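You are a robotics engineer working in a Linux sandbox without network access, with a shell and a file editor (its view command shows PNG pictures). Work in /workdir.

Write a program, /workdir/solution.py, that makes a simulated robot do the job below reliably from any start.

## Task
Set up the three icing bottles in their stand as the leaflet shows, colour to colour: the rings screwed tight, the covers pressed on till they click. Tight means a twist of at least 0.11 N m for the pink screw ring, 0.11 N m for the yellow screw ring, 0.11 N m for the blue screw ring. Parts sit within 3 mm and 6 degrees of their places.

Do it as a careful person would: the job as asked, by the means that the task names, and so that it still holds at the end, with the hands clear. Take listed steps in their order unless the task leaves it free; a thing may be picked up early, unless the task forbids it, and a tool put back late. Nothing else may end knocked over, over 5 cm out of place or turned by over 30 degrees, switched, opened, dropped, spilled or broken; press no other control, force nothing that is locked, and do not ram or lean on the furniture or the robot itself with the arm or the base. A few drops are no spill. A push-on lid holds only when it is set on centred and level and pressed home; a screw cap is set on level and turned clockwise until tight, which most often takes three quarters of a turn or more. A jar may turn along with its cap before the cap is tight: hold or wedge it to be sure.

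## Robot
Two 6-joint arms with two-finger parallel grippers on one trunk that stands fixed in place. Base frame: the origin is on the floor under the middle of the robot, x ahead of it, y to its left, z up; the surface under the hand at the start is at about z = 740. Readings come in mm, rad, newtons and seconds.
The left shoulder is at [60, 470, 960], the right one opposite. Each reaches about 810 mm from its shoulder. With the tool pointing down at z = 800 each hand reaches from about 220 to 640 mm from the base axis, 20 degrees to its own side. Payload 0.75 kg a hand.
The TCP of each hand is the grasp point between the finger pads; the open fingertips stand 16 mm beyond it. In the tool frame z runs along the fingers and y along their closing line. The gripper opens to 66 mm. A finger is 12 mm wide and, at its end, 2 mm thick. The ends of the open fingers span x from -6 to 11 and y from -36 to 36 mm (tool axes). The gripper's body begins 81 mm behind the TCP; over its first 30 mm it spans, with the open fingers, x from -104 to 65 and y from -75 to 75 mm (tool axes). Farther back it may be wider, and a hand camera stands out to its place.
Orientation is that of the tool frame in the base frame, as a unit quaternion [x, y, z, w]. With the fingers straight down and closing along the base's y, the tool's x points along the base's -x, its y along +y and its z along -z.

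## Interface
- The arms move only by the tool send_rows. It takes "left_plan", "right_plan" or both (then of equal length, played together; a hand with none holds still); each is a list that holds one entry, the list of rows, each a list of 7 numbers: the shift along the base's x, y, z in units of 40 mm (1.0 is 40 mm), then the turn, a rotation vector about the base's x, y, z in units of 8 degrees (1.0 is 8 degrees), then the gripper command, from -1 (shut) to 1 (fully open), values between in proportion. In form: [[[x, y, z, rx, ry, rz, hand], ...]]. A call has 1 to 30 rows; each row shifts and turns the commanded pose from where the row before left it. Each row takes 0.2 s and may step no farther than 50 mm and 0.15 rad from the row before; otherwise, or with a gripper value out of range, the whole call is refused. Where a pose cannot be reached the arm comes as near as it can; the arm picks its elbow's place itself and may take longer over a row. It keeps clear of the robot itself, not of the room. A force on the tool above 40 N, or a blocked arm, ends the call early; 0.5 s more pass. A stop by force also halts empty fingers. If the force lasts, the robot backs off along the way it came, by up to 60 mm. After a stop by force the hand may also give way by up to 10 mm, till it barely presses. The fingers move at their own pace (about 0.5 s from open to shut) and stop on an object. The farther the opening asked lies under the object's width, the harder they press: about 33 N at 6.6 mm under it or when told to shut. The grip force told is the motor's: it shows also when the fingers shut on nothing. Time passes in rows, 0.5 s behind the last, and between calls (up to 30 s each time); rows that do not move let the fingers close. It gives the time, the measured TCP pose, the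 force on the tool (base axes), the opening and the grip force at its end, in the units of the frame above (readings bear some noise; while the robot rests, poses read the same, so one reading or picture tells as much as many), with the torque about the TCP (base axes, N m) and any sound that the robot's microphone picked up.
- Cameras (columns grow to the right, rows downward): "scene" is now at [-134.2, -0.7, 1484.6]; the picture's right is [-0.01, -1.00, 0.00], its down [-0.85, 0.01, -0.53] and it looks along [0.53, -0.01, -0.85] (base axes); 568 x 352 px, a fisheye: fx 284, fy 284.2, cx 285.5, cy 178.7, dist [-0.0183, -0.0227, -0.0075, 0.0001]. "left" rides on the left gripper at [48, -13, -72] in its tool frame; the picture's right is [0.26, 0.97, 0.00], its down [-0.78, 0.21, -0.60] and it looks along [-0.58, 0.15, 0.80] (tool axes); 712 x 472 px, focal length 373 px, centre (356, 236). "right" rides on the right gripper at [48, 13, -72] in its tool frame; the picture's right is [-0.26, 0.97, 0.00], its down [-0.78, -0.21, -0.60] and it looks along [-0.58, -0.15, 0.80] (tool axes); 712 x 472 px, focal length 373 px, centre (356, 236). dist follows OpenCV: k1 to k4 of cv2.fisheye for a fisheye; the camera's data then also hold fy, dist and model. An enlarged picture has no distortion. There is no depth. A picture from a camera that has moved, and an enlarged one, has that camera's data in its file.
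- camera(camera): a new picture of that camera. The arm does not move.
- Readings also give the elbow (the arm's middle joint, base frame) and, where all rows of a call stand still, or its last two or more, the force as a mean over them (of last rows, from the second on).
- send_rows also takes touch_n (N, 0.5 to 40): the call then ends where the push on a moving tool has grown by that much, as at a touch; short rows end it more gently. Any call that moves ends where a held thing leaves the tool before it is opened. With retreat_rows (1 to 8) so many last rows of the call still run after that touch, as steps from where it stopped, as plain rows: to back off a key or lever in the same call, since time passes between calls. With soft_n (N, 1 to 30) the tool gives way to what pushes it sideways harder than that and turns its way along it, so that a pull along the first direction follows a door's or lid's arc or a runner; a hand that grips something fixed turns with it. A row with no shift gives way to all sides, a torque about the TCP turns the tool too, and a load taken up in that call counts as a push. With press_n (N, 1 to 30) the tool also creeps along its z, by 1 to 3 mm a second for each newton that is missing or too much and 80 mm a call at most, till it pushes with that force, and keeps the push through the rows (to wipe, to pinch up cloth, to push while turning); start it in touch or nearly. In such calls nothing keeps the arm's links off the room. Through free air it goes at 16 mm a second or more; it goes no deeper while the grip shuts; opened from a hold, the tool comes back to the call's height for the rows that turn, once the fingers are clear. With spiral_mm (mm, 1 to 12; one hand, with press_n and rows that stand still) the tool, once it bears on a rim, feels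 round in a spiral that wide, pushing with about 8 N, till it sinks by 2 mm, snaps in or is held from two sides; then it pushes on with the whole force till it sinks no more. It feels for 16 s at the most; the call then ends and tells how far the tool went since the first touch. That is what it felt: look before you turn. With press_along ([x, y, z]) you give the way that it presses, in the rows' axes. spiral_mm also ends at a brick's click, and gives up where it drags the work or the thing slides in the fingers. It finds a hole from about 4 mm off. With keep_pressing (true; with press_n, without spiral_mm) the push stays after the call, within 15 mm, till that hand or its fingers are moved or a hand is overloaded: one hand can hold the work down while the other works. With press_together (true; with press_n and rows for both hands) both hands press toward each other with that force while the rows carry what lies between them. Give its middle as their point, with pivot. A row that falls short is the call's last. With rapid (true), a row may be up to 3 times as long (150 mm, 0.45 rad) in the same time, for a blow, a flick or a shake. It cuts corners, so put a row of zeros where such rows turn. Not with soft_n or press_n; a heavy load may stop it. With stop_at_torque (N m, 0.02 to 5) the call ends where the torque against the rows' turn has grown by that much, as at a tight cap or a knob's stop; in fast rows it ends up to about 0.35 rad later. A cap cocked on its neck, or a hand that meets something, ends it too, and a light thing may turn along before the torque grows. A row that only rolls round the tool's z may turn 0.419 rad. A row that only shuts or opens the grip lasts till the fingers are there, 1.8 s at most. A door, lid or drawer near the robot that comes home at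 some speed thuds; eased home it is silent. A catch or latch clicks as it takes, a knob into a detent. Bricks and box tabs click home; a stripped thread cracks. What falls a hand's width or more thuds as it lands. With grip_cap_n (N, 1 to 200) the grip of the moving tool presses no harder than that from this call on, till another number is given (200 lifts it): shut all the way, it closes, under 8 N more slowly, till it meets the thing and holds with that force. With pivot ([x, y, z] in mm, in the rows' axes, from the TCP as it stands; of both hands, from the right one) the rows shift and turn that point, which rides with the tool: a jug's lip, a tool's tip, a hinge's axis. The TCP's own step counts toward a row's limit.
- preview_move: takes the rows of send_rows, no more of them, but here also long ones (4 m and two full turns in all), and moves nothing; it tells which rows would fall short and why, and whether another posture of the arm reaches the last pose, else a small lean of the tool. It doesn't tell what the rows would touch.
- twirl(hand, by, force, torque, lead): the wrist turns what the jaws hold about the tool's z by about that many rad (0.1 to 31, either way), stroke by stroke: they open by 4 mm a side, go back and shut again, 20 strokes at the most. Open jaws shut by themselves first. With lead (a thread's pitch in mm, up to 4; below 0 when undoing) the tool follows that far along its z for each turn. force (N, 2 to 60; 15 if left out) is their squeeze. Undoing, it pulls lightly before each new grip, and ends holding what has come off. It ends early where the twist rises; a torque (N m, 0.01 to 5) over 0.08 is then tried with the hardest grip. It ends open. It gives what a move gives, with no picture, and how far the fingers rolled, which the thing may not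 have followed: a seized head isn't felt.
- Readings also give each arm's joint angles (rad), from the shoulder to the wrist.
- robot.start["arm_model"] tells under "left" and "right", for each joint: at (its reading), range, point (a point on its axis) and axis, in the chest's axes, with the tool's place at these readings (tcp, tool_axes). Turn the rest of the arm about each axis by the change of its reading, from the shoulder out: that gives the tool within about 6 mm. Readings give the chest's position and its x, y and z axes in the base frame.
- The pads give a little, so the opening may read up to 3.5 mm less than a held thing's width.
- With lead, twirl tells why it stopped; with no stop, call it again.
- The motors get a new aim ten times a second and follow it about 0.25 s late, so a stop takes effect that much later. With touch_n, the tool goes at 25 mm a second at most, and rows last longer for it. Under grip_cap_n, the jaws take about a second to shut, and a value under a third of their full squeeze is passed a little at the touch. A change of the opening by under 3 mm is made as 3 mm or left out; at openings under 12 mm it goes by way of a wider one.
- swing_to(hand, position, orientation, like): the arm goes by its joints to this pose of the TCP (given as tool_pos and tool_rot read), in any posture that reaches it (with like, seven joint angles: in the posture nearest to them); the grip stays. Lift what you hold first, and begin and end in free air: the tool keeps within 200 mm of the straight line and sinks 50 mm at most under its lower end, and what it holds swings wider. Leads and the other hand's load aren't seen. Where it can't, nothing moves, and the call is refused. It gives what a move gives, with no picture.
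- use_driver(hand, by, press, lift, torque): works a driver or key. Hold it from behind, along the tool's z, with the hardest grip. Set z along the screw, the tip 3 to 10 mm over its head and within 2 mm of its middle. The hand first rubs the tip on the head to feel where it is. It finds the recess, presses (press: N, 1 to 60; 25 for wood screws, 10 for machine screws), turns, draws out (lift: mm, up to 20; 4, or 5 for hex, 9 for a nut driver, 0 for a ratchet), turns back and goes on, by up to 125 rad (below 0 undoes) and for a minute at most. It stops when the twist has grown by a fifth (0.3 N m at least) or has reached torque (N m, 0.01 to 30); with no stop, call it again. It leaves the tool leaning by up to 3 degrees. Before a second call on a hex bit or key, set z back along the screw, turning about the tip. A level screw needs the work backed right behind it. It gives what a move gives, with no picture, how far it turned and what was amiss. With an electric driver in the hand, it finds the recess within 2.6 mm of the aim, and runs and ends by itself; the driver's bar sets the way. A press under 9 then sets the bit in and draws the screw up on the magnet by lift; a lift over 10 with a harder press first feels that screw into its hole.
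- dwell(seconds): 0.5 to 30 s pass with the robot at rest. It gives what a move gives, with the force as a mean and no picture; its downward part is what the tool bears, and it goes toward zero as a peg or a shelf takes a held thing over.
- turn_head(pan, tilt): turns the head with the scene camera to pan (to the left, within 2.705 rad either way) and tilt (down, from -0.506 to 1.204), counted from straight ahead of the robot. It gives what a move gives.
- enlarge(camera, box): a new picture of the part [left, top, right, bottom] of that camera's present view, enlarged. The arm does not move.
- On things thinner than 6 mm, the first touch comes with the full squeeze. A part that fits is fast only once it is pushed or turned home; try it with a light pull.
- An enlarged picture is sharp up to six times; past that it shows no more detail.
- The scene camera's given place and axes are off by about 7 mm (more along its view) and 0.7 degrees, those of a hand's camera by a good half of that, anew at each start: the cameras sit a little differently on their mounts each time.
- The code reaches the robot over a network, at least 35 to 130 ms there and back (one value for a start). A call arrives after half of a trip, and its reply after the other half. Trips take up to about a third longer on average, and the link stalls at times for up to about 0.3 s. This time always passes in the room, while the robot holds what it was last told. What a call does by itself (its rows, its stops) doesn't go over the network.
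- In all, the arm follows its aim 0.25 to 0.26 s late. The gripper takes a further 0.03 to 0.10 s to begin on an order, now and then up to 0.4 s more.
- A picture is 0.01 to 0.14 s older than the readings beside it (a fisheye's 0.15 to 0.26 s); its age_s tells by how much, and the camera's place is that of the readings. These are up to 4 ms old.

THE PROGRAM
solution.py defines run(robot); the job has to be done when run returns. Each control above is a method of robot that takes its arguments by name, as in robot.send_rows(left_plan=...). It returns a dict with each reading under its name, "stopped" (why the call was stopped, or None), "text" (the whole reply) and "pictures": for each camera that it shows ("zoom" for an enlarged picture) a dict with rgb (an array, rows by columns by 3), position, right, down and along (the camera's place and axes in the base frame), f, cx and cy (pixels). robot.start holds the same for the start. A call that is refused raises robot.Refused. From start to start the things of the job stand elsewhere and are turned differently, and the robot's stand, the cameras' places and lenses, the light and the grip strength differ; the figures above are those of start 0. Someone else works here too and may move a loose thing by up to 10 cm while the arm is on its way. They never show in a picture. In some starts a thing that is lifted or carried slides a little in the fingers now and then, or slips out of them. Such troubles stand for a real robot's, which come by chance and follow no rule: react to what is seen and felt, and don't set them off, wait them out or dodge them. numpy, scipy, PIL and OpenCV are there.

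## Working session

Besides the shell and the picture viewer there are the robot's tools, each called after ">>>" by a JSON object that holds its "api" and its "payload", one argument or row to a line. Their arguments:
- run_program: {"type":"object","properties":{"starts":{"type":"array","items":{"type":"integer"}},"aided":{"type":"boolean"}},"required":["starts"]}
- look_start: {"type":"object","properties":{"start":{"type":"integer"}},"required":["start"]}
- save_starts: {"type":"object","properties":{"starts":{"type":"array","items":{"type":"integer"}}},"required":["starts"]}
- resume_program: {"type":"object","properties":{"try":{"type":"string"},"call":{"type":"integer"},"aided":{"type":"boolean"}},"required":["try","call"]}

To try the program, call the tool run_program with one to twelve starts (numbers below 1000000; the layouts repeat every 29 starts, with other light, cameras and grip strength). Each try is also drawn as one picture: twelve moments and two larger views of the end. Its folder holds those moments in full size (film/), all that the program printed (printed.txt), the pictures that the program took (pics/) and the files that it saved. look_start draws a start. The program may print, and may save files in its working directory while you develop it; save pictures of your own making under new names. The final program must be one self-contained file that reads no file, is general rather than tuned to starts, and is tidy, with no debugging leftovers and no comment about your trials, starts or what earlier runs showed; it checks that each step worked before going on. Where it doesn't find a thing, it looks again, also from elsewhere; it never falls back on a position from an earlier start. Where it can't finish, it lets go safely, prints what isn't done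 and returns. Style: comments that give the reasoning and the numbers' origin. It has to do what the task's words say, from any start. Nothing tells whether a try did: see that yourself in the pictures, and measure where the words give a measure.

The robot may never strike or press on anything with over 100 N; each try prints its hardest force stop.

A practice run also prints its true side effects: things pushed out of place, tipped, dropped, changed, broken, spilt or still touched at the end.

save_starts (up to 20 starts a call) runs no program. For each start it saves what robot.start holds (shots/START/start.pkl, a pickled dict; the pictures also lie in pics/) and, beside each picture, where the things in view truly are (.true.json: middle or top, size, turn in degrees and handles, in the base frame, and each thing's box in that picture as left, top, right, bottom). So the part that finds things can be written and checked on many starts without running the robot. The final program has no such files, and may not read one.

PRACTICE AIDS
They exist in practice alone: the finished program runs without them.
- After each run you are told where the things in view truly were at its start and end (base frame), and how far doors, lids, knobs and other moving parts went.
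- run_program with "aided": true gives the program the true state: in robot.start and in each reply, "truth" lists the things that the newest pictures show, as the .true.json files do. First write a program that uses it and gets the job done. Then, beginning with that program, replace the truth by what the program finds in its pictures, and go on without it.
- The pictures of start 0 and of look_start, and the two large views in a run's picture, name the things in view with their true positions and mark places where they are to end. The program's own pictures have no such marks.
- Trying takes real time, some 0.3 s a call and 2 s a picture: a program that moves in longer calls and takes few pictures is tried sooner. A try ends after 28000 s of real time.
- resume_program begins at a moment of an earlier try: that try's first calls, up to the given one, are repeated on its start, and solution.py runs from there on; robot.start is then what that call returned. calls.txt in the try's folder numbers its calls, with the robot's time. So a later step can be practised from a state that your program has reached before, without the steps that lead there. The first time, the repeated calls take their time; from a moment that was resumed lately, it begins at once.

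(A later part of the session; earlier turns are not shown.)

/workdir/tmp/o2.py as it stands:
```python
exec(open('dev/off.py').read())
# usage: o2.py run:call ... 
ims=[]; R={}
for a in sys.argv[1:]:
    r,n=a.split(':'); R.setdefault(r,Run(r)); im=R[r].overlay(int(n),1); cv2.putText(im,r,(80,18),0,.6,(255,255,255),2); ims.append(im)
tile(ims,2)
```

>>> {"api": "run_program", "payload": {
  "starts": [23,24,25,26,27,28,29,30,31,32,33,34],
  "aided": true
}}

```text
start 23: the program ran to its end; ended at 1501 s after 897 calls; force stops 0; side effects: none; picture: runs/032_start23/film.png
truly, at the start (base frame, mm): bottle stand middle [522.0, 108.0, 760.0], turned -97.0 degrees; pink icing bottle middle [612.0, 396.0, 795.0], turned -100.0 degrees; silver nozzle middle [473.0, -243.0, 771.0], turned -90.0 degrees; yellow icing bottle middle [600.0, 327.0, 795.0], turned -100.0 degrees; gold nozzle middle [473.0, -103.0, 771.0], turned -90.0 degrees; blue icing bottle middle [624.0, 465.0, 795.0], turned -100.0 degrees; black nozzle middle [473.0, -173.0, 771.0], turned -90.0 degrees; pink screw ring middle [548.0, -103.0, 767.0], turned 90.0 degrees; pink nozzle cover middle [623.0, -173.0, 772.0], turned 90.0 degrees; yellow screw ring middle [548.0, -173.0, 767.0], turned 90.0 degrees; yellow nozzle cover middle [623.0, -243.0, 772.0], turned 90.0 degrees; blue screw ring middle [548.0, -243.0, 767.0], turned 90.0 degrees; blue nozzle cover middle [623.0, -103.0, 772.0], turned 90.0 degrees; nozzle board middle [548.0, -173.0, 747.0], turned -90.0 degrees
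truly, at the end (base frame, mm): bottle stand middle [524.0, 100.0, 760.0], turned -97.0 degrees; pink icing bottle middle [534.0, 179.0, 795.0], turned -97.0 degrees; yellow icing bottle middle [524.0, 100.0, 795.0], turned -98.0 degrees; blue icing bottle middle [514.0, 21.0, 795.0], turned 173.0 degrees; pink screw ring middle [534.0, 179.0, 838.0], turned 100.0 degrees; pink nozzle cover middle [534.0, 179.0, 862.0], turned 108.0 degrees; yellow screw ring middle [524.0, 100.0, 838.0], turned 81.0 degrees; yellow nozzle cover middle [524.0, 100.0, 862.0], turned 110.0 degrees; blue screw ring middle [514.0, 21.0, 838.0], turned 97.0 degrees; blue nozzle cover middle [514.0, 21.0, 862.0], turned 59.0 degrees; bottle board middle [558.0, 406.0, 747.0], turned -100.0 degrees; red tea towel middle [567.0, 646.0, 763.0], its own corners [[450.0, 716.0, 775.0], [475.0, 564.0, 793.0], [669.0, 574.0, 779.0], [686.0, 711.0, 756.0]], 21% lying open; blue washing tub middle [568.0, 642.0, 772.0], turned -90.0 degrees; teal t-shirt middle [629.0, -505.0, 775.0], its own corners (two of the hem, then the upper outer ends) [[710.0, -509.0, 742.0], [634.0, -528.0, 741.0], [613.0, -406.0, 741.0], [690.0, -578.0, 743.0]], the middle of its top edge [537.0, -452.0, 742.0], 17% lying open
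T: 503 the yellow ring is not where it was
All three bottles are set up.
897

start 24: the program ran to its end; ended at 1589 s after 932 calls; force stops 0; side effects: none; picture: runs/032_start24/film.png
truly, at the start (base frame, mm): bottle stand middle [506.0, 147.0, 760.0], turned -80.0 degrees; pink icing bottle middle [633.0, 423.0, 795.0], turned -94.0 degrees; silver nozzle middle [473.0, -243.0, 771.0], turned -90.0 degrees; yellow icing bottle middle [628.0, 353.0, 795.0], turned -94.0 degrees; gold nozzle middle [473.0, -103.0, 771.0], turned -90.0 degrees; blue icing bottle middle [637.0, 493.0, 795.0], turned -94.0 degrees; black nozzle middle [473.0, -173.0, 771.0], turned -90.0 degrees; pink screw ring middle [548.0, -103.0, 767.0], turned 90.0 degrees; pink nozzle cover middle [623.0, -173.0, 772.0], turned 90.0 degrees; yellow screw ring middle [548.0, -173.0, 767.0], turned 90.0 degrees; yellow nozzle cover middle [623.0, -243.0, 772.0], turned 90.0 degrees; blue screw ring middle [548.0, -243.0, 767.0], turned 90.0 degrees; blue nozzle cover middle [623.0, -103.0, 772.0], turned 90.0 degrees; nozzle board middle [548.0, -173.0, 747.0], turned -90.0 degrees
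truly, at the end (base frame, mm): bottle stand middle [505.0, 140.0, 760.0], turned -80.0 degrees; pink icing bottle middle [491.0, 218.0, 795.0], turned -80.0 degrees; yellow icing bottle middle [504.0, 140.0, 795.0], turned -170.0 degrees; blue icing bottle middle [518.0, 61.0, 795.0], turned -170.0 degrees; pink screw ring middle [491.0, 218.0, 838.0], turned 117.0 degrees; pink nozzle cover middle [491.0, 218.0, 862.0], turned 123.0 degrees; yellow screw ring middle [504.0, 140.0, 838.0], turned 117.0 degrees; yellow nozzle cover middle [504.0, 140.0, 862.0], turned 127.0 degrees; blue screw ring middle [518.0, 61.0, 838.0], turned 115.0 degrees; blue nozzle cover middle [518.0, 61.0, 862.0], turned 78.0 degrees; red tea towel middle [567.0, 646.0, 763.0], its own corners [[450.0, 716.0, 775.0], [475.0, 564.0, 793.0], [669.0, 574.0, 779.0], [686.0, 711.0, 756.0]], 21% lying open; bottle board middle [579.0, 427.0, 747.0], turned -93.0 degrees; blue washing tub middle [568.0, 642.0, 772.0], turned -90.0 degrees; teal t-shirt middle [629.0, -505.0, 775.0], its own corners (two of the hem, then the upper outer ends) [[710.0, -509.0, 742.0], [634.0, -528.0, 741.0], [613.0, -406.0, 741.0], [690.0, -578.0, 743.0]], the middle of its top edge [537.0, -452.0, 742.0], 17% lying open
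T: 696 the pink cover is not where it was
All three bottles are set up.
932

start 25: the program ran to its end; ended at 1604 s after 945 calls; force stops 0; side effects: none; picture: runs/032_start25/film.png
truly, at the start (base frame, mm): bottle stand middle [502.0, 152.0, 760.0], turned -64.0 degrees; pink icing bottle middle [624.0, 421.0, 795.0], turned -91.0 degrees; silver nozzle middle [473.0, -243.0, 771.0], turned -90.0 degrees; yellow icing bottle middle [623.0, 351.0, 795.0], turned -91.0 degrees; gold nozzle middle [473.0, -103.0, 771.0], turned -90.0 degrees; blue icing bottle middle [625.0, 491.0, 795.0], turned -91.0 degrees; black nozzle middle [473.0, -173.0, 771.0], turned -90.0 degrees; pink screw ring middle [548.0, -103.0, 767.0], turned 90.0 degrees; pink nozzle cover middle [623.0, -173.0, 772.0], turned 90.0 degrees; yellow screw ring middle [548.0, -173.0, 767.0], turned 90.0 degrees; yellow nozzle cover middle [623.0, -243.0, 772.0], turned 90.0 degrees; blue screw ring middle [548.0, -243.0, 767.0], turned 90.0 degrees; blue nozzle cover middle [623.0, -103.0, 772.0], turned 90.0 degrees; nozzle board middle [548.0, -173.0, 747.0], turned -90.0 degrees; teal t-shirt middle [629.0, -505.0, 775.0], its own corners (two of the hem, then the upper outer ends) [[710.0, -510.0, 742.0], [634.0, -528.0, 741.0], [613.0, -407.0, 741.0], [690.0, -578.0, 743.0]], the middle of its top edge [537.0, -453.0, 742.0], 17% lying open; icing leaflet middle [800.0, -153.0, 873.0], turned -92.0 degrees
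truly, at the end (base frame, mm): bottle stand middle [503.0, 144.0, 760.0], turned -65.0 degrees; pink icing bottle middle [469.0, 216.0, 795.0], turned -65.0 degrees; yellow icing bottle middle [503.0, 145.0, 795.0], turned -155.0 degrees; blue icing bottle middle [536.0, 72.0, 795.0], turned -155.0 degrees; pink screw ring middle [469.0, 216.0, 838.0], turned 132.0 degrees; pink nozzle cover middle [469.0, 216.0, 862.0], turned 143.0 degrees; yellow screw ring middle [503.0, 145.0, 838.0], turned 131.0 degrees; yellow nozzle cover middle [503.0, 145.0, 862.0], turned 150.0 degrees; blue screw ring middle [536.0, 72.0, 838.0], turned 130.0 degrees; blue nozzle cover middle [536.0, 72.0, 862.0], turned 93.0 degrees; bottle board middle [568.0, 422.0, 747.0], turned -91.0 degrees; red tea towel middle [567.0, 646.0, 763.0], its own corners [[450.0, 716.0, 775.0], [475.0, 564.0, 793.0], [669.0, 574.0, 779.0], [686.0, 711.0, 756.0]], 21% lying open; blue washing tub middle [568.0, 642.0, 772.0], turned -90.0 degrees; teal t-shirt middle [629.0, -505.0, 775.0], its own corners (two of the hem, then the upper outer ends) [[710.0, -510.0, 742.0], [634.0, -528.0, 741.0], [613.0, -407.0, 741.0], [690.0, -578.0, 743.0]], the middle of its top edge [537.0, -453.0, 742.0], 17% lying open
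T: 405 the gold nozzle is not where it was
All three bottles are set up.
945

start 26: the program ran to its end; ended at 1577 s after 912 calls; force stops 0; side effects: none; picture: runs/032_start26/film.png
truly, at the start (base frame, mm): bottle stand middle [544.0, 120.0, 760.0], turned -90.0 degrees; pink icing bottle middle [622.0, 420.0, 795.0], turned -85.0 degrees; white coupler middle [502.0, 480.0, 759.0], turned -85.0 degrees; silver nozzle middle [473.0, -243.0, 771.0], turned -90.0 degrees; yellow icing bottle middle [628.0, 350.0, 795.0], turned -85.0 degrees; gold nozzle middle [473.0, -103.0, 771.0], turned -90.0 degrees; blue icing bottle middle [616.0, 490.0, 795.0], turned -85.0 degrees; black nozzle middle [473.0, -173.0, 771.0], turned -90.0 degrees; pink screw ring middle [548.0, -103.0, 767.0], turned 90.0 degrees; pink nozzle cover middle [623.0, -173.0, 772.0], turned 90.0 degrees; yellow screw ring middle [548.0, -173.0, 767.0], turned 90.0 degrees; yellow nozzle cover middle [623.0, -243.0, 772.0], turned 90.0 degrees; blue screw ring middle [548.0, -243.0, 767.0], turned 90.0 degrees; blue nozzle cover middle [623.0, -103.0, 772.0], turned 90.0 degrees; nozzle board middle [548.0, -173.0, 747.0], turned -90.0 degrees
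truly, at the end (base frame, mm): bottle stand middle [549.0, 115.0, 760.0], turned -89.0 degrees; pink icing bottle middle [547.0, 195.0, 795.0], turned -89.0 degrees; yellow icing bottle middle [549.0, 115.0, 795.0], turned -89.0 degrees; blue icing bottle middle [549.0, 35.0, 795.0], turned -179.0 degrees; pink screw ring middle [547.0, 195.0, 838.0], turned 109.0 degrees; pink nozzle cover middle [547.0, 195.0, 862.0], turned 119.0 degrees; yellow screw ring middle [549.0, 115.0, 838.0], turned 108.0 degrees; yellow nozzle cover middle [549.0, 115.0, 862.0], turned 118.0 degrees; blue screw ring middle [549.0, 35.0, 838.0], turned 106.0 degrees; blue nozzle cover middle [549.0, 35.0, 862.0], turned 67.0 degrees; bottle board middle [568.0, 416.0, 747.0], turned -85.0 degrees; red tea towel middle [567.0, 646.0, 763.0], its own corners [[450.0, 716.0, 775.0], [475.0, 564.0, 793.0], [669.0, 574.0, 779.0], [686.0, 711.0, 756.0]], 21% lying open; blue washing tub middle [568.0, 642.0, 772.0], turned -90.0 degrees; teal t-shirt middle [629.0, -505.0, 775.0], its own corners (two of the hem, then the upper outer ends) [[710.0, -510.0, 742.0], [634.0, -528.0, 741.0], [613.0, -407.0, 741.0], [690.0, -578.0, 743.0]], the middle of its top edge [537.0, -453.0, 742.0], 17% lying open
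All three bottles are set up.
912

start 27: the program ran to its end; ended at 1570 s after 971 calls; force stops 0; side effects: none; picture: runs/032_start27/film.png
truly, at the start (base frame, mm): bottle stand middle [548.0, 156.0, 760.0], turned -79.0 degrees; pink icing bottle middle [605.0, 419.0, 795.0], turned -91.0 degrees; silver nozzle middle [473.0, -243.0, 771.0], turned -90.0 degrees; yellow icing bottle middle [604.0, 349.0, 795.0], turned -91.0 degrees; gold nozzle middle [473.0, -103.0, 771.0], turned -90.0 degrees; blue icing bottle middle [606.0, 489.0, 795.0], turned -91.0 degrees; white coupler middle [489.0, 350.0, 759.0], turned -91.0 degrees; black nozzle middle [473.0, -173.0, 771.0], turned -90.0 degrees; pink screw ring middle [548.0, -103.0, 767.0], turned 90.0 degrees; pink nozzle cover middle [623.0, -173.0, 772.0], turned 90.0 degrees; yellow screw ring middle [548.0, -173.0, 767.0], turned 90.0 degrees; yellow nozzle cover middle [623.0, -243.0, 772.0], turned 90.0 degrees; blue screw ring middle [548.0, -243.0, 767.0], turned 90.0 degrees; blue nozzle cover middle [623.0, -103.0, 772.0], turned 90.0 degrees; nozzle board middle [548.0, -173.0, 747.0], turned -90.0 degrees; teal t-shirt middle [629.0, -505.0, 775.0], its own corners (two of the hem, then the upper outer ends) [[710.0, -510.0, 742.0], [634.0, -528.0, 741.0], [613.0, -407.0, 741.0], [690.0, -578.0, 743.0]], the middle of its top edge [537.0, -453.0, 742.0], 17% lying open
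truly, at the end (base frame, mm): bottle stand middle [547.0, 148.0, 760.0], turned -81.0 degrees; pink icing bottle middle [534.0, 226.0, 795.0], turned -81.0 degrees; yellow icing bottle middle [547.0, 148.0, 795.0], turned -81.0 degrees; blue icing bottle middle [560.0, 69.0, 795.0], turned -171.0 degrees; pink screw ring middle [534.0, 226.0, 838.0], turned 116.0 degrees; pink nozzle cover middle [534.0, 226.0, 862.0], turned 127.0 degrees; yellow screw ring middle [547.0, 148.0, 838.0], turned 116.0 degrees; yellow nozzle cover middle [547.0, 148.0, 862.0], turned 126.0 degrees; blue screw ring middle [560.0, 69.0, 838.0], turned 114.0 degrees; blue nozzle cover middle [560.0, 69.0, 862.0], turned 76.0 degrees; bottle board middle [548.0, 420.0, 747.0], turned -91.0 degrees; red tea towel middle [567.0, 646.0, 763.0], its own corners [[450.0, 716.0, 775.0], [475.0, 564.0, 793.0], [669.0, 574.0, 779.0], [686.0, 711.0, 756.0]], 21% lying open; blue washing tub middle [568.0, 642.0, 772.0], turned -90.0 degrees; teal t-shirt middle [629.0, -505.0, 775.0], its own corners (two of the hem, then the upper outer ends) [[710.0, -510.0, 742.0], [634.0, -528.0, 741.0], [613.0, -407.0, 741.0], [690.0, -578.0, 743.0]], the middle of its top edge [537.0, -453.0, 742.0], 17% lying open
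T: 413 the black nozzle is not in the hand
T: 427 the black nozzle is not in the hand
T: 460 the black nozzle is not in the hand
T: 474 the black nozzle is not in the hand
All three bottles are set up.
971

start 28: the program ran to its end; ended at 1530 s after 894 calls; force stops 0; side effects: none; picture: runs/032_start28/film.png
truly, at the start (base frame, mm): bottle stand middle [546.0, 122.0, 760.0], turned -82.0 degrees; pink icing bottle middle [609.0, 413.0, 795.0], turned -93.0 degrees; white coupler middle [498.0, 488.0, 759.0], turned -93.0 degrees; silver nozzle middle [473.0, -243.0, 771.0], turned -90.0 degrees; yellow icing bottle middle [606.0, 343.0, 795.0], turned -93.0 degrees; white coupler middle [495.0, 418.0, 759.0], turned -93.0 degrees; gold nozzle middle [473.0, -103.0, 771.0], turned -90.0 degrees; blue icing bottle middle [613.0, 483.0, 795.0], turned -93.0 degrees; white coupler middle [491.0, 348.0, 759.0], turned -93.0 degrees; black nozzle middle [473.0, -173.0, 771.0], turned -90.0 degrees; pink screw ring middle [548.0, -103.0, 767.0], turned 90.0 degrees; pink nozzle cover middle [623.0, -173.0, 772.0], turned 90.0 degrees; yellow screw ring middle [548.0, -173.0, 767.0], turned 90.0 degrees; yellow nozzle cover middle [623.0, -243.0, 772.0], turned 90.0 degrees; blue screw ring middle [548.0, -243.0, 767.0], turned 90.0 degrees; blue nozzle cover middle [623.0, -103.0, 772.0], turned 90.0 degrees
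truly, at the end (base frame, mm): bottle stand middle [550.0, 112.0, 760.0], turned -83.0 degrees; pink icing bottle middle [539.0, 191.0, 795.0], turned -83.0 degrees; yellow icing bottle middle [549.0, 111.0, 795.0], turned -83.0 degrees; blue icing bottle middle [559.0, 33.0, 795.0], turned -173.0 degrees; pink screw ring middle [539.0, 191.0, 838.0], turned 114.0 degrees; pink nozzle cover middle [539.0, 191.0, 862.0], turned 125.0 degrees; yellow screw ring middle [549.0, 111.0, 838.0], turned 113.0 degrees; yellow nozzle cover middle [549.0, 111.0, 862.0], turned 124.0 degrees; blue screw ring middle [559.0, 33.0, 838.0], turned 110.0 degrees; blue nozzle cover middle [559.0, 33.0, 862.0], turned 73.0 degrees; bottle board middle [554.0, 415.0, 747.0], turned -92.0 degrees; red tea towel middle [567.0, 646.0, 763.0], its own corners [[450.0, 716.0, 775.0], [475.0, 564.0, 793.0], [669.0, 574.0, 779.0], [686.0, 711.0, 756.0]], 21% lying open; blue washing tub middle [568.0, 642.0, 772.0], turned -90.0 degrees; teal t-shirt middle [629.0, -505.0, 775.0], its own corners (two of the hem, then the upper outer ends) [[710.0, -510.0, 742.0], [634.0, -528.0, 741.0], [613.0, -407.0, 741.0], [690.0, -578.0, 743.0]], the middle of its top edge [537.0, -453.0, 742.0], 17% lying open
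All three bottles are set up.
894

start 29: the program ran to its end; ended at 1540 s after 935 calls; force stops 0; side effects: none; picture: runs/032_start29/film.png
truly, at the start (base frame, mm): bottle stand middle [525.0, 107.0, 760.0], turned -98.0 degrees; pink icing bottle middle [605.0, 407.0, 795.0], turned -96.0 degrees; white coupler middle [497.0, 488.0, 759.0], turned -96.0 degrees; silver nozzle middle [473.0, -243.0, 771.0], turned -90.0 degrees; yellow icing bottle middle [598.0, 338.0, 795.0], turned -96.0 degrees; white coupler middle [490.0, 419.0, 759.0], turned -96.0 degrees; gold nozzle middle [473.0, -103.0, 771.0], turned -90.0 degrees; blue icing bottle middle [611.0, 477.0, 795.0], turned -96.0 degrees; white coupler middle [483.0, 349.0, 759.0], turned -96.0 degrees; black nozzle middle [473.0, -173.0, 771.0], turned -90.0 degrees; pink screw ring middle [548.0, -103.0, 767.0], turned 90.0 degrees; pink nozzle cover middle [623.0, -173.0, 772.0], turned 90.0 degrees; yellow screw ring middle [548.0, -173.0, 767.0], turned 90.0 degrees; yellow nozzle cover middle [623.0, -243.0, 772.0], turned 90.0 degrees; blue screw ring middle [548.0, -243.0, 767.0], turned 90.0 degrees; blue nozzle cover middle [623.0, -103.0, 772.0], turned 90.0 degrees
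truly, at the end (base frame, mm): bottle stand middle [527.0, 101.0, 760.0], turned -97.0 degrees; pink icing bottle middle [536.0, 180.0, 795.0], turned -97.0 degrees; yellow icing bottle middle [527.0, 101.0, 795.0], turned -97.0 degrees; blue icing bottle middle [517.0, 22.0, 795.0], turned 173.0 degrees; pink screw ring middle [536.0, 180.0, 838.0], turned 100.0 degrees; pink nozzle cover middle [536.0, 180.0, 862.0], turned 111.0 degrees; yellow screw ring middle [527.0, 101.0, 838.0], turned 100.0 degrees; yellow nozzle cover middle [527.0, 101.0, 862.0], turned 110.0 degrees; blue screw ring middle [517.0, 22.0, 838.0], turned 98.0 degrees; blue nozzle cover middle [517.0, 22.0, 862.0], turned 59.0 degrees; bottle board middle [550.0, 413.0, 747.0], turned -96.0 degrees; red tea towel middle [567.0, 646.0, 763.0], its own corners [[450.0, 716.0, 775.0], [475.0, 564.0, 793.0], [669.0, 574.0, 779.0], [686.0, 711.0, 756.0]], 21% lying open; blue washing tub middle [568.0, 642.0, 772.0], turned -90.0 degrees; teal t-shirt middle [629.0, -505.0, 775.0], its own corners (two of the hem, then the upper outer ends) [[710.0, -510.0, 742.0], [634.0, -528.0, 741.0], [613.0, -407.0, 741.0], [690.0, -578.0, 743.0]], the middle of its top edge [537.0, -453.0, 742.0], 17% lying open
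All three bottles are set up.
935

start 30: the program ran to its end; ended at 1591 s after 959 calls; force stops 0; side effects: none; picture: runs/032_start30/film.png
truly, at the start (base frame, mm): bottle stand middle [523.0, 115.0, 760.0], turned -92.0 degrees; pink icing bottle middle [630.0, 423.0, 795.0], turned -83.0 degrees; white coupler middle [507.0, 478.0, 759.0], turned -83.0 degrees; silver nozzle middle [473.0, -243.0, 771.0], turned -90.0 degrees; yellow icing bottle middle [639.0, 354.0, 795.0], turned -83.0 degrees; gold nozzle middle [473.0, -103.0, 771.0], turned -90.0 degrees; blue icing bottle middle [621.0, 492.0, 795.0], turned -83.0 degrees; black nozzle middle [473.0, -173.0, 771.0], turned -90.0 degrees; pink screw ring middle [548.0, -103.0, 767.0], turned 90.0 degrees; pink nozzle cover middle [623.0, -173.0, 772.0], turned 90.0 degrees; yellow screw ring middle [548.0, -173.0, 767.0], turned 90.0 degrees; yellow nozzle cover middle [623.0, -243.0, 772.0], turned 90.0 degrees; blue screw ring middle [548.0, -243.0, 767.0], turned 90.0 degrees; blue nozzle cover middle [623.0, -103.0, 772.0], turned 90.0 degrees; nozzle board middle [548.0, -173.0, 747.0], turned -90.0 degrees
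truly, at the end (base frame, mm): bottle stand middle [525.0, 110.0, 760.0], turned -92.0 degrees; pink icing bottle middle [526.0, 189.0, 795.0], turned -92.0 degrees; yellow icing bottle middle [525.0, 110.0, 795.0], turned -92.0 degrees; blue icing bottle middle [522.0, 30.0, 795.0], turned 178.0 degrees; pink screw ring middle [526.0, 189.0, 838.0], turned 106.0 degrees; pink nozzle cover middle [526.0, 189.0, 862.0], turned 116.0 degrees; yellow screw ring middle [525.0, 110.0, 838.0], turned 105.0 degrees; yellow nozzle cover middle [525.0, 110.0, 862.0], turned 116.0 degrees; blue screw ring middle [522.0, 30.0, 838.0], turned 103.0 degrees; blue nozzle cover middle [522.0, 30.0, 862.0], turned 66.0 degrees; bottle board middle [575.0, 416.0, 747.0], turned -82.0 degrees; red tea towel middle [567.0, 646.0, 763.0], its own corners [[450.0, 716.0, 775.0], [475.0, 564.0, 793.0], [669.0, 574.0, 779.0], [686.0, 711.0, 756.0]], 21% lying open; blue washing tub middle [568.0, 642.0, 772.0], turned -90.0 degrees; teal t-shirt middle [629.0, -505.0, 775.0], its own corners (two of the hem, then the upper outer ends) [[710.0, -509.0, 742.0], [634.0, -528.0, 741.0], [613.0, -406.0, 741.0], [690.0, -578.0, 743.0]], the middle of its top edge [537.0, -452.0, 742.0], 17% lying open
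missing 26 ['stand']
T: 54 the stand is not to be found
All three bottles are set up.
959

start 31: the program ran to its end; ended at 876 s after 570 calls; force stops 0; side effects: none; picture: runs/032_start31/film.png
truly, at the start (base frame, mm): bottle stand middle [511.0, 111.0, 760.0], turned -95.0 degrees; pink icing bottle middle [640.0, 412.0, 795.0], turned -93.0 degrees; white coupler middle [529.0, 488.0, 759.0], turned -93.0 degrees; silver nozzle middle [473.0, -243.0, 771.0], turned -90.0 degrees; yellow icing bottle middle [637.0, 343.0, 795.0], turned -93.0 degrees; gold nozzle middle [473.0, -103.0, 771.0], turned -90.0 degrees; blue icing bottle middle [644.0, 482.0, 795.0], turned -93.0 degrees; black nozzle middle [473.0, -173.0, 771.0], turned -90.0 degrees; pink screw ring middle [548.0, -103.0, 767.0], turned 90.0 degrees; pink nozzle cover middle [623.0, -173.0, 772.0], turned 90.0 degrees; yellow screw ring middle [548.0, -173.0, 767.0], turned 90.0 degrees; yellow nozzle cover middle [623.0, -243.0, 772.0], turned 90.0 degrees; blue screw ring middle [548.0, -243.0, 767.0], turned 90.0 degrees; blue nozzle cover middle [623.0, -103.0, 772.0], turned 90.0 degrees; nozzle board middle [548.0, -173.0, 747.0], turned -90.0 degrees
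truly, at the end (base frame, mm): bottle stand middle [333.0, -165.0, 760.0], turned -89.0 degrees; pink icing bottle middle [332.0, -85.0, 795.0], turned -89.0 degrees; white coupler middle [332.0, -85.0, 838.0], turned -134.0 degrees; silver nozzle middle [332.0, -86.0, 856.0], turned -64.0 degrees; yellow icing bottle middle [333.0, -165.0, 795.0], turned -89.0 degrees; white coupler middle [333.0, -165.0, 838.0], turned -137.0 degrees; gold nozzle middle [334.0, -165.0, 856.0], turned -86.0 degrees; blue icing bottle middle [334.0, -245.0, 795.0], turned -179.0 degrees; white coupler middle [334.0, -245.0, 838.0], turned -132.0 degrees; black nozzle middle [352.0, -372.0, 757.0], turned -86.0 degrees; pink screw ring middle [548.0, -103.0, 767.0], turned 90.0 degrees; pink nozzle cover middle [623.0, -173.0, 772.0], turned 90.0 degrees; yellow screw ring middle [548.0, -173.0, 767.0], turned 90.0 degrees; yellow nozzle cover middle [623.0, -243.0, 772.0], turned 90.0 degrees; blue screw ring middle [548.0, -243.0, 767.0], turned 90.0 degrees; blue nozzle cover middle [623.0, -103.0, 772.0], turned 90.0 degrees
T: 391 the gold nozzle is not in the hand
T: 405 the gold nozzle is not in the hand
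T: 459 the black nozzle is not where it was
T: 473 the right hand finds no way to take the black nozzle
T: 498 the black nozzle is not in the hand
T: 512 the black nozzle is not in the hand
T: 546 the black nozzle is not in the hand
T: 560 the black nozzle is not in the hand
Stopped: the black nozzle is not in the hand.
Not done: black nozzle on the blue bottle, pink ring screwed tight, yellow ring screwed tight, blue ring screwed tight, pink cover clicked on, yellow cover clicked on, blue cover clicked on, stand handed back, stand slid back to its place.
570

start 32: the program ran to its end; ended at 1609 s after 940 calls; force stops 0; side effects: none; picture: runs/032_start32/film.png
truly, at the start (base frame, mm): bottle stand middle [520.0, 110.0, 760.0], turned -66.0 degrees; pink icing bottle middle [610.0, 408.0, 795.0], turned -97.0 degrees; silver nozzle middle [473.0, -243.0, 771.0], turned -90.0 degrees; yellow icing bottle middle [601.0, 338.0, 795.0], turned -97.0 degrees; gold nozzle middle [473.0, -103.0, 771.0], turned -90.0 degrees; blue icing bottle middle [619.0, 477.0, 795.0], turned -97.0 degrees; black nozzle middle [473.0, -173.0, 771.0], turned -90.0 degrees; pink screw ring middle [548.0, -103.0, 767.0], turned 90.0 degrees; pink nozzle cover middle [623.0, -173.0, 772.0], turned 90.0 degrees; yellow screw ring middle [548.0, -173.0, 767.0], turned 90.0 degrees; yellow nozzle cover middle [623.0, -243.0, 772.0], turned 90.0 degrees; blue screw ring middle [548.0, -243.0, 767.0], turned 90.0 degrees; blue nozzle cover middle [623.0, -103.0, 772.0], turned 90.0 degrees; nozzle board middle [548.0, -173.0, 747.0], turned -90.0 degrees; teal t-shirt middle [629.0, -505.0, 775.0], its own corners (two of the hem, then the upper outer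 ends) [[710.0, -510.0, 742.0], [634.0, -528.0, 741.0], [613.0, -407.0, 741.0], [690.0, -578.0, 743.0]], the middle of its top edge [537.0, -453.0, 742.0], 17% lying open
truly, at the end (base frame, mm): bottle stand middle [519.0, 102.0, 760.0], turned -67.0 degrees; pink icing bottle middle [488.0, 175.0, 795.0], turned -67.0 degrees; yellow icing bottle middle [519.0, 102.0, 795.0], turned -157.0 degrees; blue icing bottle middle [549.0, 28.0, 795.0], turned -157.0 degrees; pink screw ring middle [488.0, 175.0, 838.0], turned 130.0 degrees; pink nozzle cover middle [488.0, 175.0, 862.0], turned 139.0 degrees; yellow screw ring middle [519.0, 102.0, 838.0], turned 129.0 degrees; yellow nozzle cover middle [519.0, 102.0, 862.0], turned 140.0 degrees; blue screw ring middle [549.0, 28.0, 838.0], turned 127.0 degrees; blue nozzle cover middle [549.0, 28.0, 862.0], turned 88.0 degrees; bottle board middle [553.0, 415.0, 747.0], turned -98.0 degrees; red tea towel middle [567.0, 646.0, 763.0], its own corners [[450.0, 716.0, 775.0], [475.0, 564.0, 793.0], [669.0, 574.0, 779.0], [686.0, 711.0, 756.0]], 21% lying open; blue washing tub middle [568.0, 642.0, 772.0], turned -90.0 degrees; teal t-shirt middle [629.0, -505.0, 775.0], its own corners (two of the hem, then the upper outer ends) [[710.0, -510.0, 742.0], [634.0, -528.0, 741.0], [613.0, -407.0, 741.0], [690.0, -578.0, 743.0]], the middle of its top edge [537.0, -453.0, 742.0], 17% lying open
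All three bottles are set up.
940

start 33: the program ran to its end; ended at 1488 s after 871 calls; force stops 0; side effects: none; picture: runs/032_start33/film.png
truly, at the start (base frame, mm): bottle stand middle [537.0, 135.0, 760.0], turned -68.0 degrees; pink icing bottle middle [639.0, 416.0, 795.0], turned -88.0 degrees; silver nozzle middle [473.0, -243.0, 771.0], turned -90.0 degrees; yellow icing bottle middle [642.0, 346.0, 795.0], turned -88.0 degrees; gold nozzle middle [473.0, -103.0, 771.0], turned -90.0 degrees; blue icing bottle middle [636.0, 486.0, 795.0], turned -88.0 degrees; black nozzle middle [473.0, -173.0, 771.0], turned -90.0 degrees; pink screw ring middle [548.0, -103.0, 767.0], turned 90.0 degrees; pink nozzle cover middle [623.0, -173.0, 772.0], turned 90.0 degrees; yellow screw ring middle [548.0, -173.0, 767.0], turned 90.0 degrees; yellow nozzle cover middle [623.0, -243.0, 772.0], turned 90.0 degrees; blue screw ring middle [548.0, -243.0, 767.0], turned 90.0 degrees; blue nozzle cover middle [623.0, -103.0, 772.0], turned 90.0 degrees; nozzle board middle [548.0, -173.0, 747.0], turned -90.0 degrees
truly, at the end (base frame, mm): bottle stand middle [536.0, 128.0, 760.0], turned -69.0 degrees; pink icing bottle middle [507.0, 202.0, 795.0], turned -69.0 degrees; yellow icing bottle middle [536.0, 128.0, 795.0], turned -160.0 degrees; blue icing bottle middle [564.0, 53.0, 795.0], turned -159.0 degrees; pink screw ring middle [507.0, 202.0, 838.0], turned 129.0 degrees; pink nozzle cover middle [507.0, 202.0, 862.0], turned 139.0 degrees; yellow screw ring middle [536.0, 128.0, 838.0], turned 127.0 degrees; yellow nozzle cover middle [536.0, 128.0, 862.0], turned 138.0 degrees; blue screw ring middle [564.0, 53.0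, 838.0], turned 126.0 degrees; blue nozzle cover middle [564.0, 53.0, 862.0], turned 76.0 degrees; red tea towel middle [567.0, 646.0, 763.0], its own corners [[450.0, 716.0, 775.0], [475.0, 564.0, 793.0], [669.0, 574.0, 779.0], [686.0, 711.0, 756.0]], 21% lying open; blue washing tub middle [568.0, 642.0, 772.0], turned -90.0 degrees; bottle board middle [584.0, 414.0, 747.0], turned -88.0 degrees; teal t-shirt middle [629.0, -505.0, 775.0], its own corners (two of the hem, then the upper outer ends) [[710.0, -510.0, 742.0], [634.0, -528.0, 741.0], [613.0, -407.0, 741.0], [690.0, -578.0, 743.0]], the middle of its top edge [537.0, -453.0, 742.0], 17% lying open
All three bottles are set up.
871

start 34: the program ran to its end; ended at 1622 s after 988 calls; force stops 0; side effects: none; picture: runs/032_start34/film.png
truly, at the start (base frame, mm): bottle stand middle [501.0, 119.0, 760.0], turned -88.0 degrees; pink icing bottle middle [633.0, 426.0, 795.0], turned -81.0 degrees; white coupler middle [509.0, 478.0, 759.0], turned -81.0 degrees; silver nozzle middle [473.0, -243.0, 771.0], turned -90.0 degrees; yellow icing bottle middle [643.0, 357.0, 795.0], turned -81.0 degrees; gold nozzle middle [473.0, -103.0, 771.0], turned -90.0 degrees; blue icing bottle middle [622.0, 495.0, 795.0], turned -81.0 degrees; black nozzle middle [473.0, -173.0, 771.0], turned -90.0 degrees; pink screw ring middle [548.0, -103.0, 767.0], turned 90.0 degrees; pink nozzle cover middle [623.0, -173.0, 772.0], turned 90.0 degrees; yellow screw ring middle [548.0, -173.0, 767.0], turned 90.0 degrees; yellow nozzle cover middle [623.0, -243.0, 772.0], turned 90.0 degrees; blue screw ring middle [548.0, -243.0, 767.0], turned 90.0 degrees; blue nozzle cover middle [623.0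, -103.0, 772.0], turned 90.0 degrees; nozzle board middle [548.0, -173.0, 747.0], turned -90.0 degrees
truly, at the end (base frame, mm): bottle stand middle [501.0, 114.0, 760.0], turned -88.0 degrees; pink icing bottle middle [498.0, 193.0, 795.0], turned -88.0 degrees; yellow icing bottle middle [501.0, 114.0, 795.0], turned -88.0 degrees; blue icing bottle middle [503.0, 34.0, 795.0], turned -178.0 degrees; pink screw ring middle [498.0, 193.0, 838.0], turned 109.0 degrees; pink nozzle cover middle [498.0, 193.0, 862.0], turned 119.0 degrees; yellow screw ring middle [501.0, 114.0, 838.0], turned 108.0 degrees; yellow nozzle cover middle [501.0, 114.0, 862.0], turned 121.0 degrees; blue screw ring middle [503.0, 34.0, 838.0], turned 106.0 degrees; blue nozzle cover middle [503.0, 34.0, 862.0], turned 67.0 degrees; bottle board middle [579.0, 418.0, 747.0], turned -81.0 degrees; red tea towel middle [567.0, 646.0, 763.0], its own corners [[450.0, 716.0, 775.0], [475.0, 564.0, 793.0], [669.0, 574.0, 779.0], [686.0, 711.0, 756.0]], 21% lying open; blue washing tub middle [568.0, 642.0, 772.0], turned -90.0 degrees; teal t-shirt middle [629.0, -505.0, 775.0], its own corners (two of the hem, then the upper outer ends) [[710.0, -510.0, 742.0], [634.0, -528.0, 741.0], [613.0, -407.0, 741.0], [690.0, -578.0, 743.0]], the middle of its top edge [537.0, -453.0, 742.0], 17% lying open
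missing 26 ['stand']
T: 820 the yellow cover does not go into its place
All three bottles are set up.
988
```

```bash
cd /workdir && python3 tmp/o2.py 032_start31:391 032_start31:498 032_start27:413 032_start27:460 && grep -B12 "391 .*TROUBLE" runs/032_start31/log.txt | cut -c1-190 | grep -v TRUTH; python3 tmp/s2.py 032 2>/dev/null
```

```text
[383 615s]    sight yellow bottle  sup 0.98 len 129 chi 1.9 miss [-0.37 -0.52  1.22] [-0.23  0.43  0.76] -> [-0.18 -0.09 14.54]
[383 615s]    sight coupler  sup 0.78 len 140 chi 0.6 miss [0.27 0.04 0.31] [-0.31  0.24  0.14] -> [-0.08 -0.26 71.79]
[383 615s]    sight coupler  sup 0.83 len 72 chi 1.3 miss [-0.17  0.75  0.22] [ 0.04 -0.22 -0.13] -> [-0.16 -0.   72.1 ]
[383 615s]    sight stand  sup 0.91 len 496 chi 4.7 miss [-0.15 -0.41  0.42] [0.34 0.33 0.18] -> [ 333.36 -166.96  740.  ]
[383 615s] look right [ 333.98 -163.73  903.33] off [-0.52 -0.07 -0.05 -0.31  0.94  3.23] play [ 0.05  0.16  0.14 -0.12 -0.26  0.38] mount [ 0.75  3.88 -3.43] [-0.29 -0.17  0.1 ]
[384 618s]  move r 6 at [ 335.2 -165.   890.7] err [0.7 0.3 0.8] dq [-1  0 -3  1  2  0] sag [ 0 -1  3 -1 -3  0]  op 17.3 
[390 626s]  home [ 0.7  0.3 18.8] -> [-0.3  0.4  0.2] 6 calls
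[391 626s]    sight yellow bottle  sup 0.95 len 114 chi 1.7 miss [-0.27 -0.25  1.1 ] [-0.27  0.2   0.49] -> [-0.15 -0.12 14.63]
[391 626s]    sight coupler  sup 0.70 len 67 chi 0.3 miss [ 0.29  0.2  -0.04] [ 0.03  0.01 -0.07] -> [-0.08 -0.25 71.78]
[391 626s]    sight coupler  sup 0.87 len 84 chi 1.3 miss [-0.2   0.41 -0.17] [ 0.09 -0.31  0.04] -> [-0.3  -0.03 72.13]
[391 626s]    sight stand  sup 0.88 len 406 chi 2.7 miss [-0.02 -0.24  0.11] [0.21 0.33 0.1 ] -> [ 333.53 -166.98  740.  ]
[391 626s] look right [ 334.27 -165.04  872.09] off [-0.52 -0.07 -0.05 -0.32  0.94  3.23] play [ 0.05  0.12  0.13 -0.55 -0.14  0.27] mount [ 0.76  3.89 -3.43] [-0.29 -0.18  0.1 ]
[391 626s] TROUBLE ('the gold nozzle is not in the hand',)
bottle         32 mean [-0.5  0.3  0.4] sd [0.4 0.4 0.4] max [1.4 0.9 1.5]
coupler        32 mean [-0.  -0.   0.1] sd [0.5 0.5 0.6] max [1.1 1.  1.4]
silver nozzle  11 mean [ 0.1  0.1 -0.1] sd [0.5 0.6 1.3] max [0.8 1.5 3.9]
gold nozzle    11 mean [ 0.3  0.4 -0.2] sd [0.5 0.5 0.6] max [1.2 1.3 1.3]
black nozzle   10 mean [ 0.5  0.1 -0.2] sd [0.4 0.5 0.5] max [1.  0.8 1.3]
ring           30 mean [-0.  -0.3  0.7] sd [0.4 0.4 0.5] max [0.9 1.  1.5]
cover          39 mean [ 0.1 -0.2  0.6] sd [0.5 0.4 0.5] max [1.1 1.1 1.7]
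```

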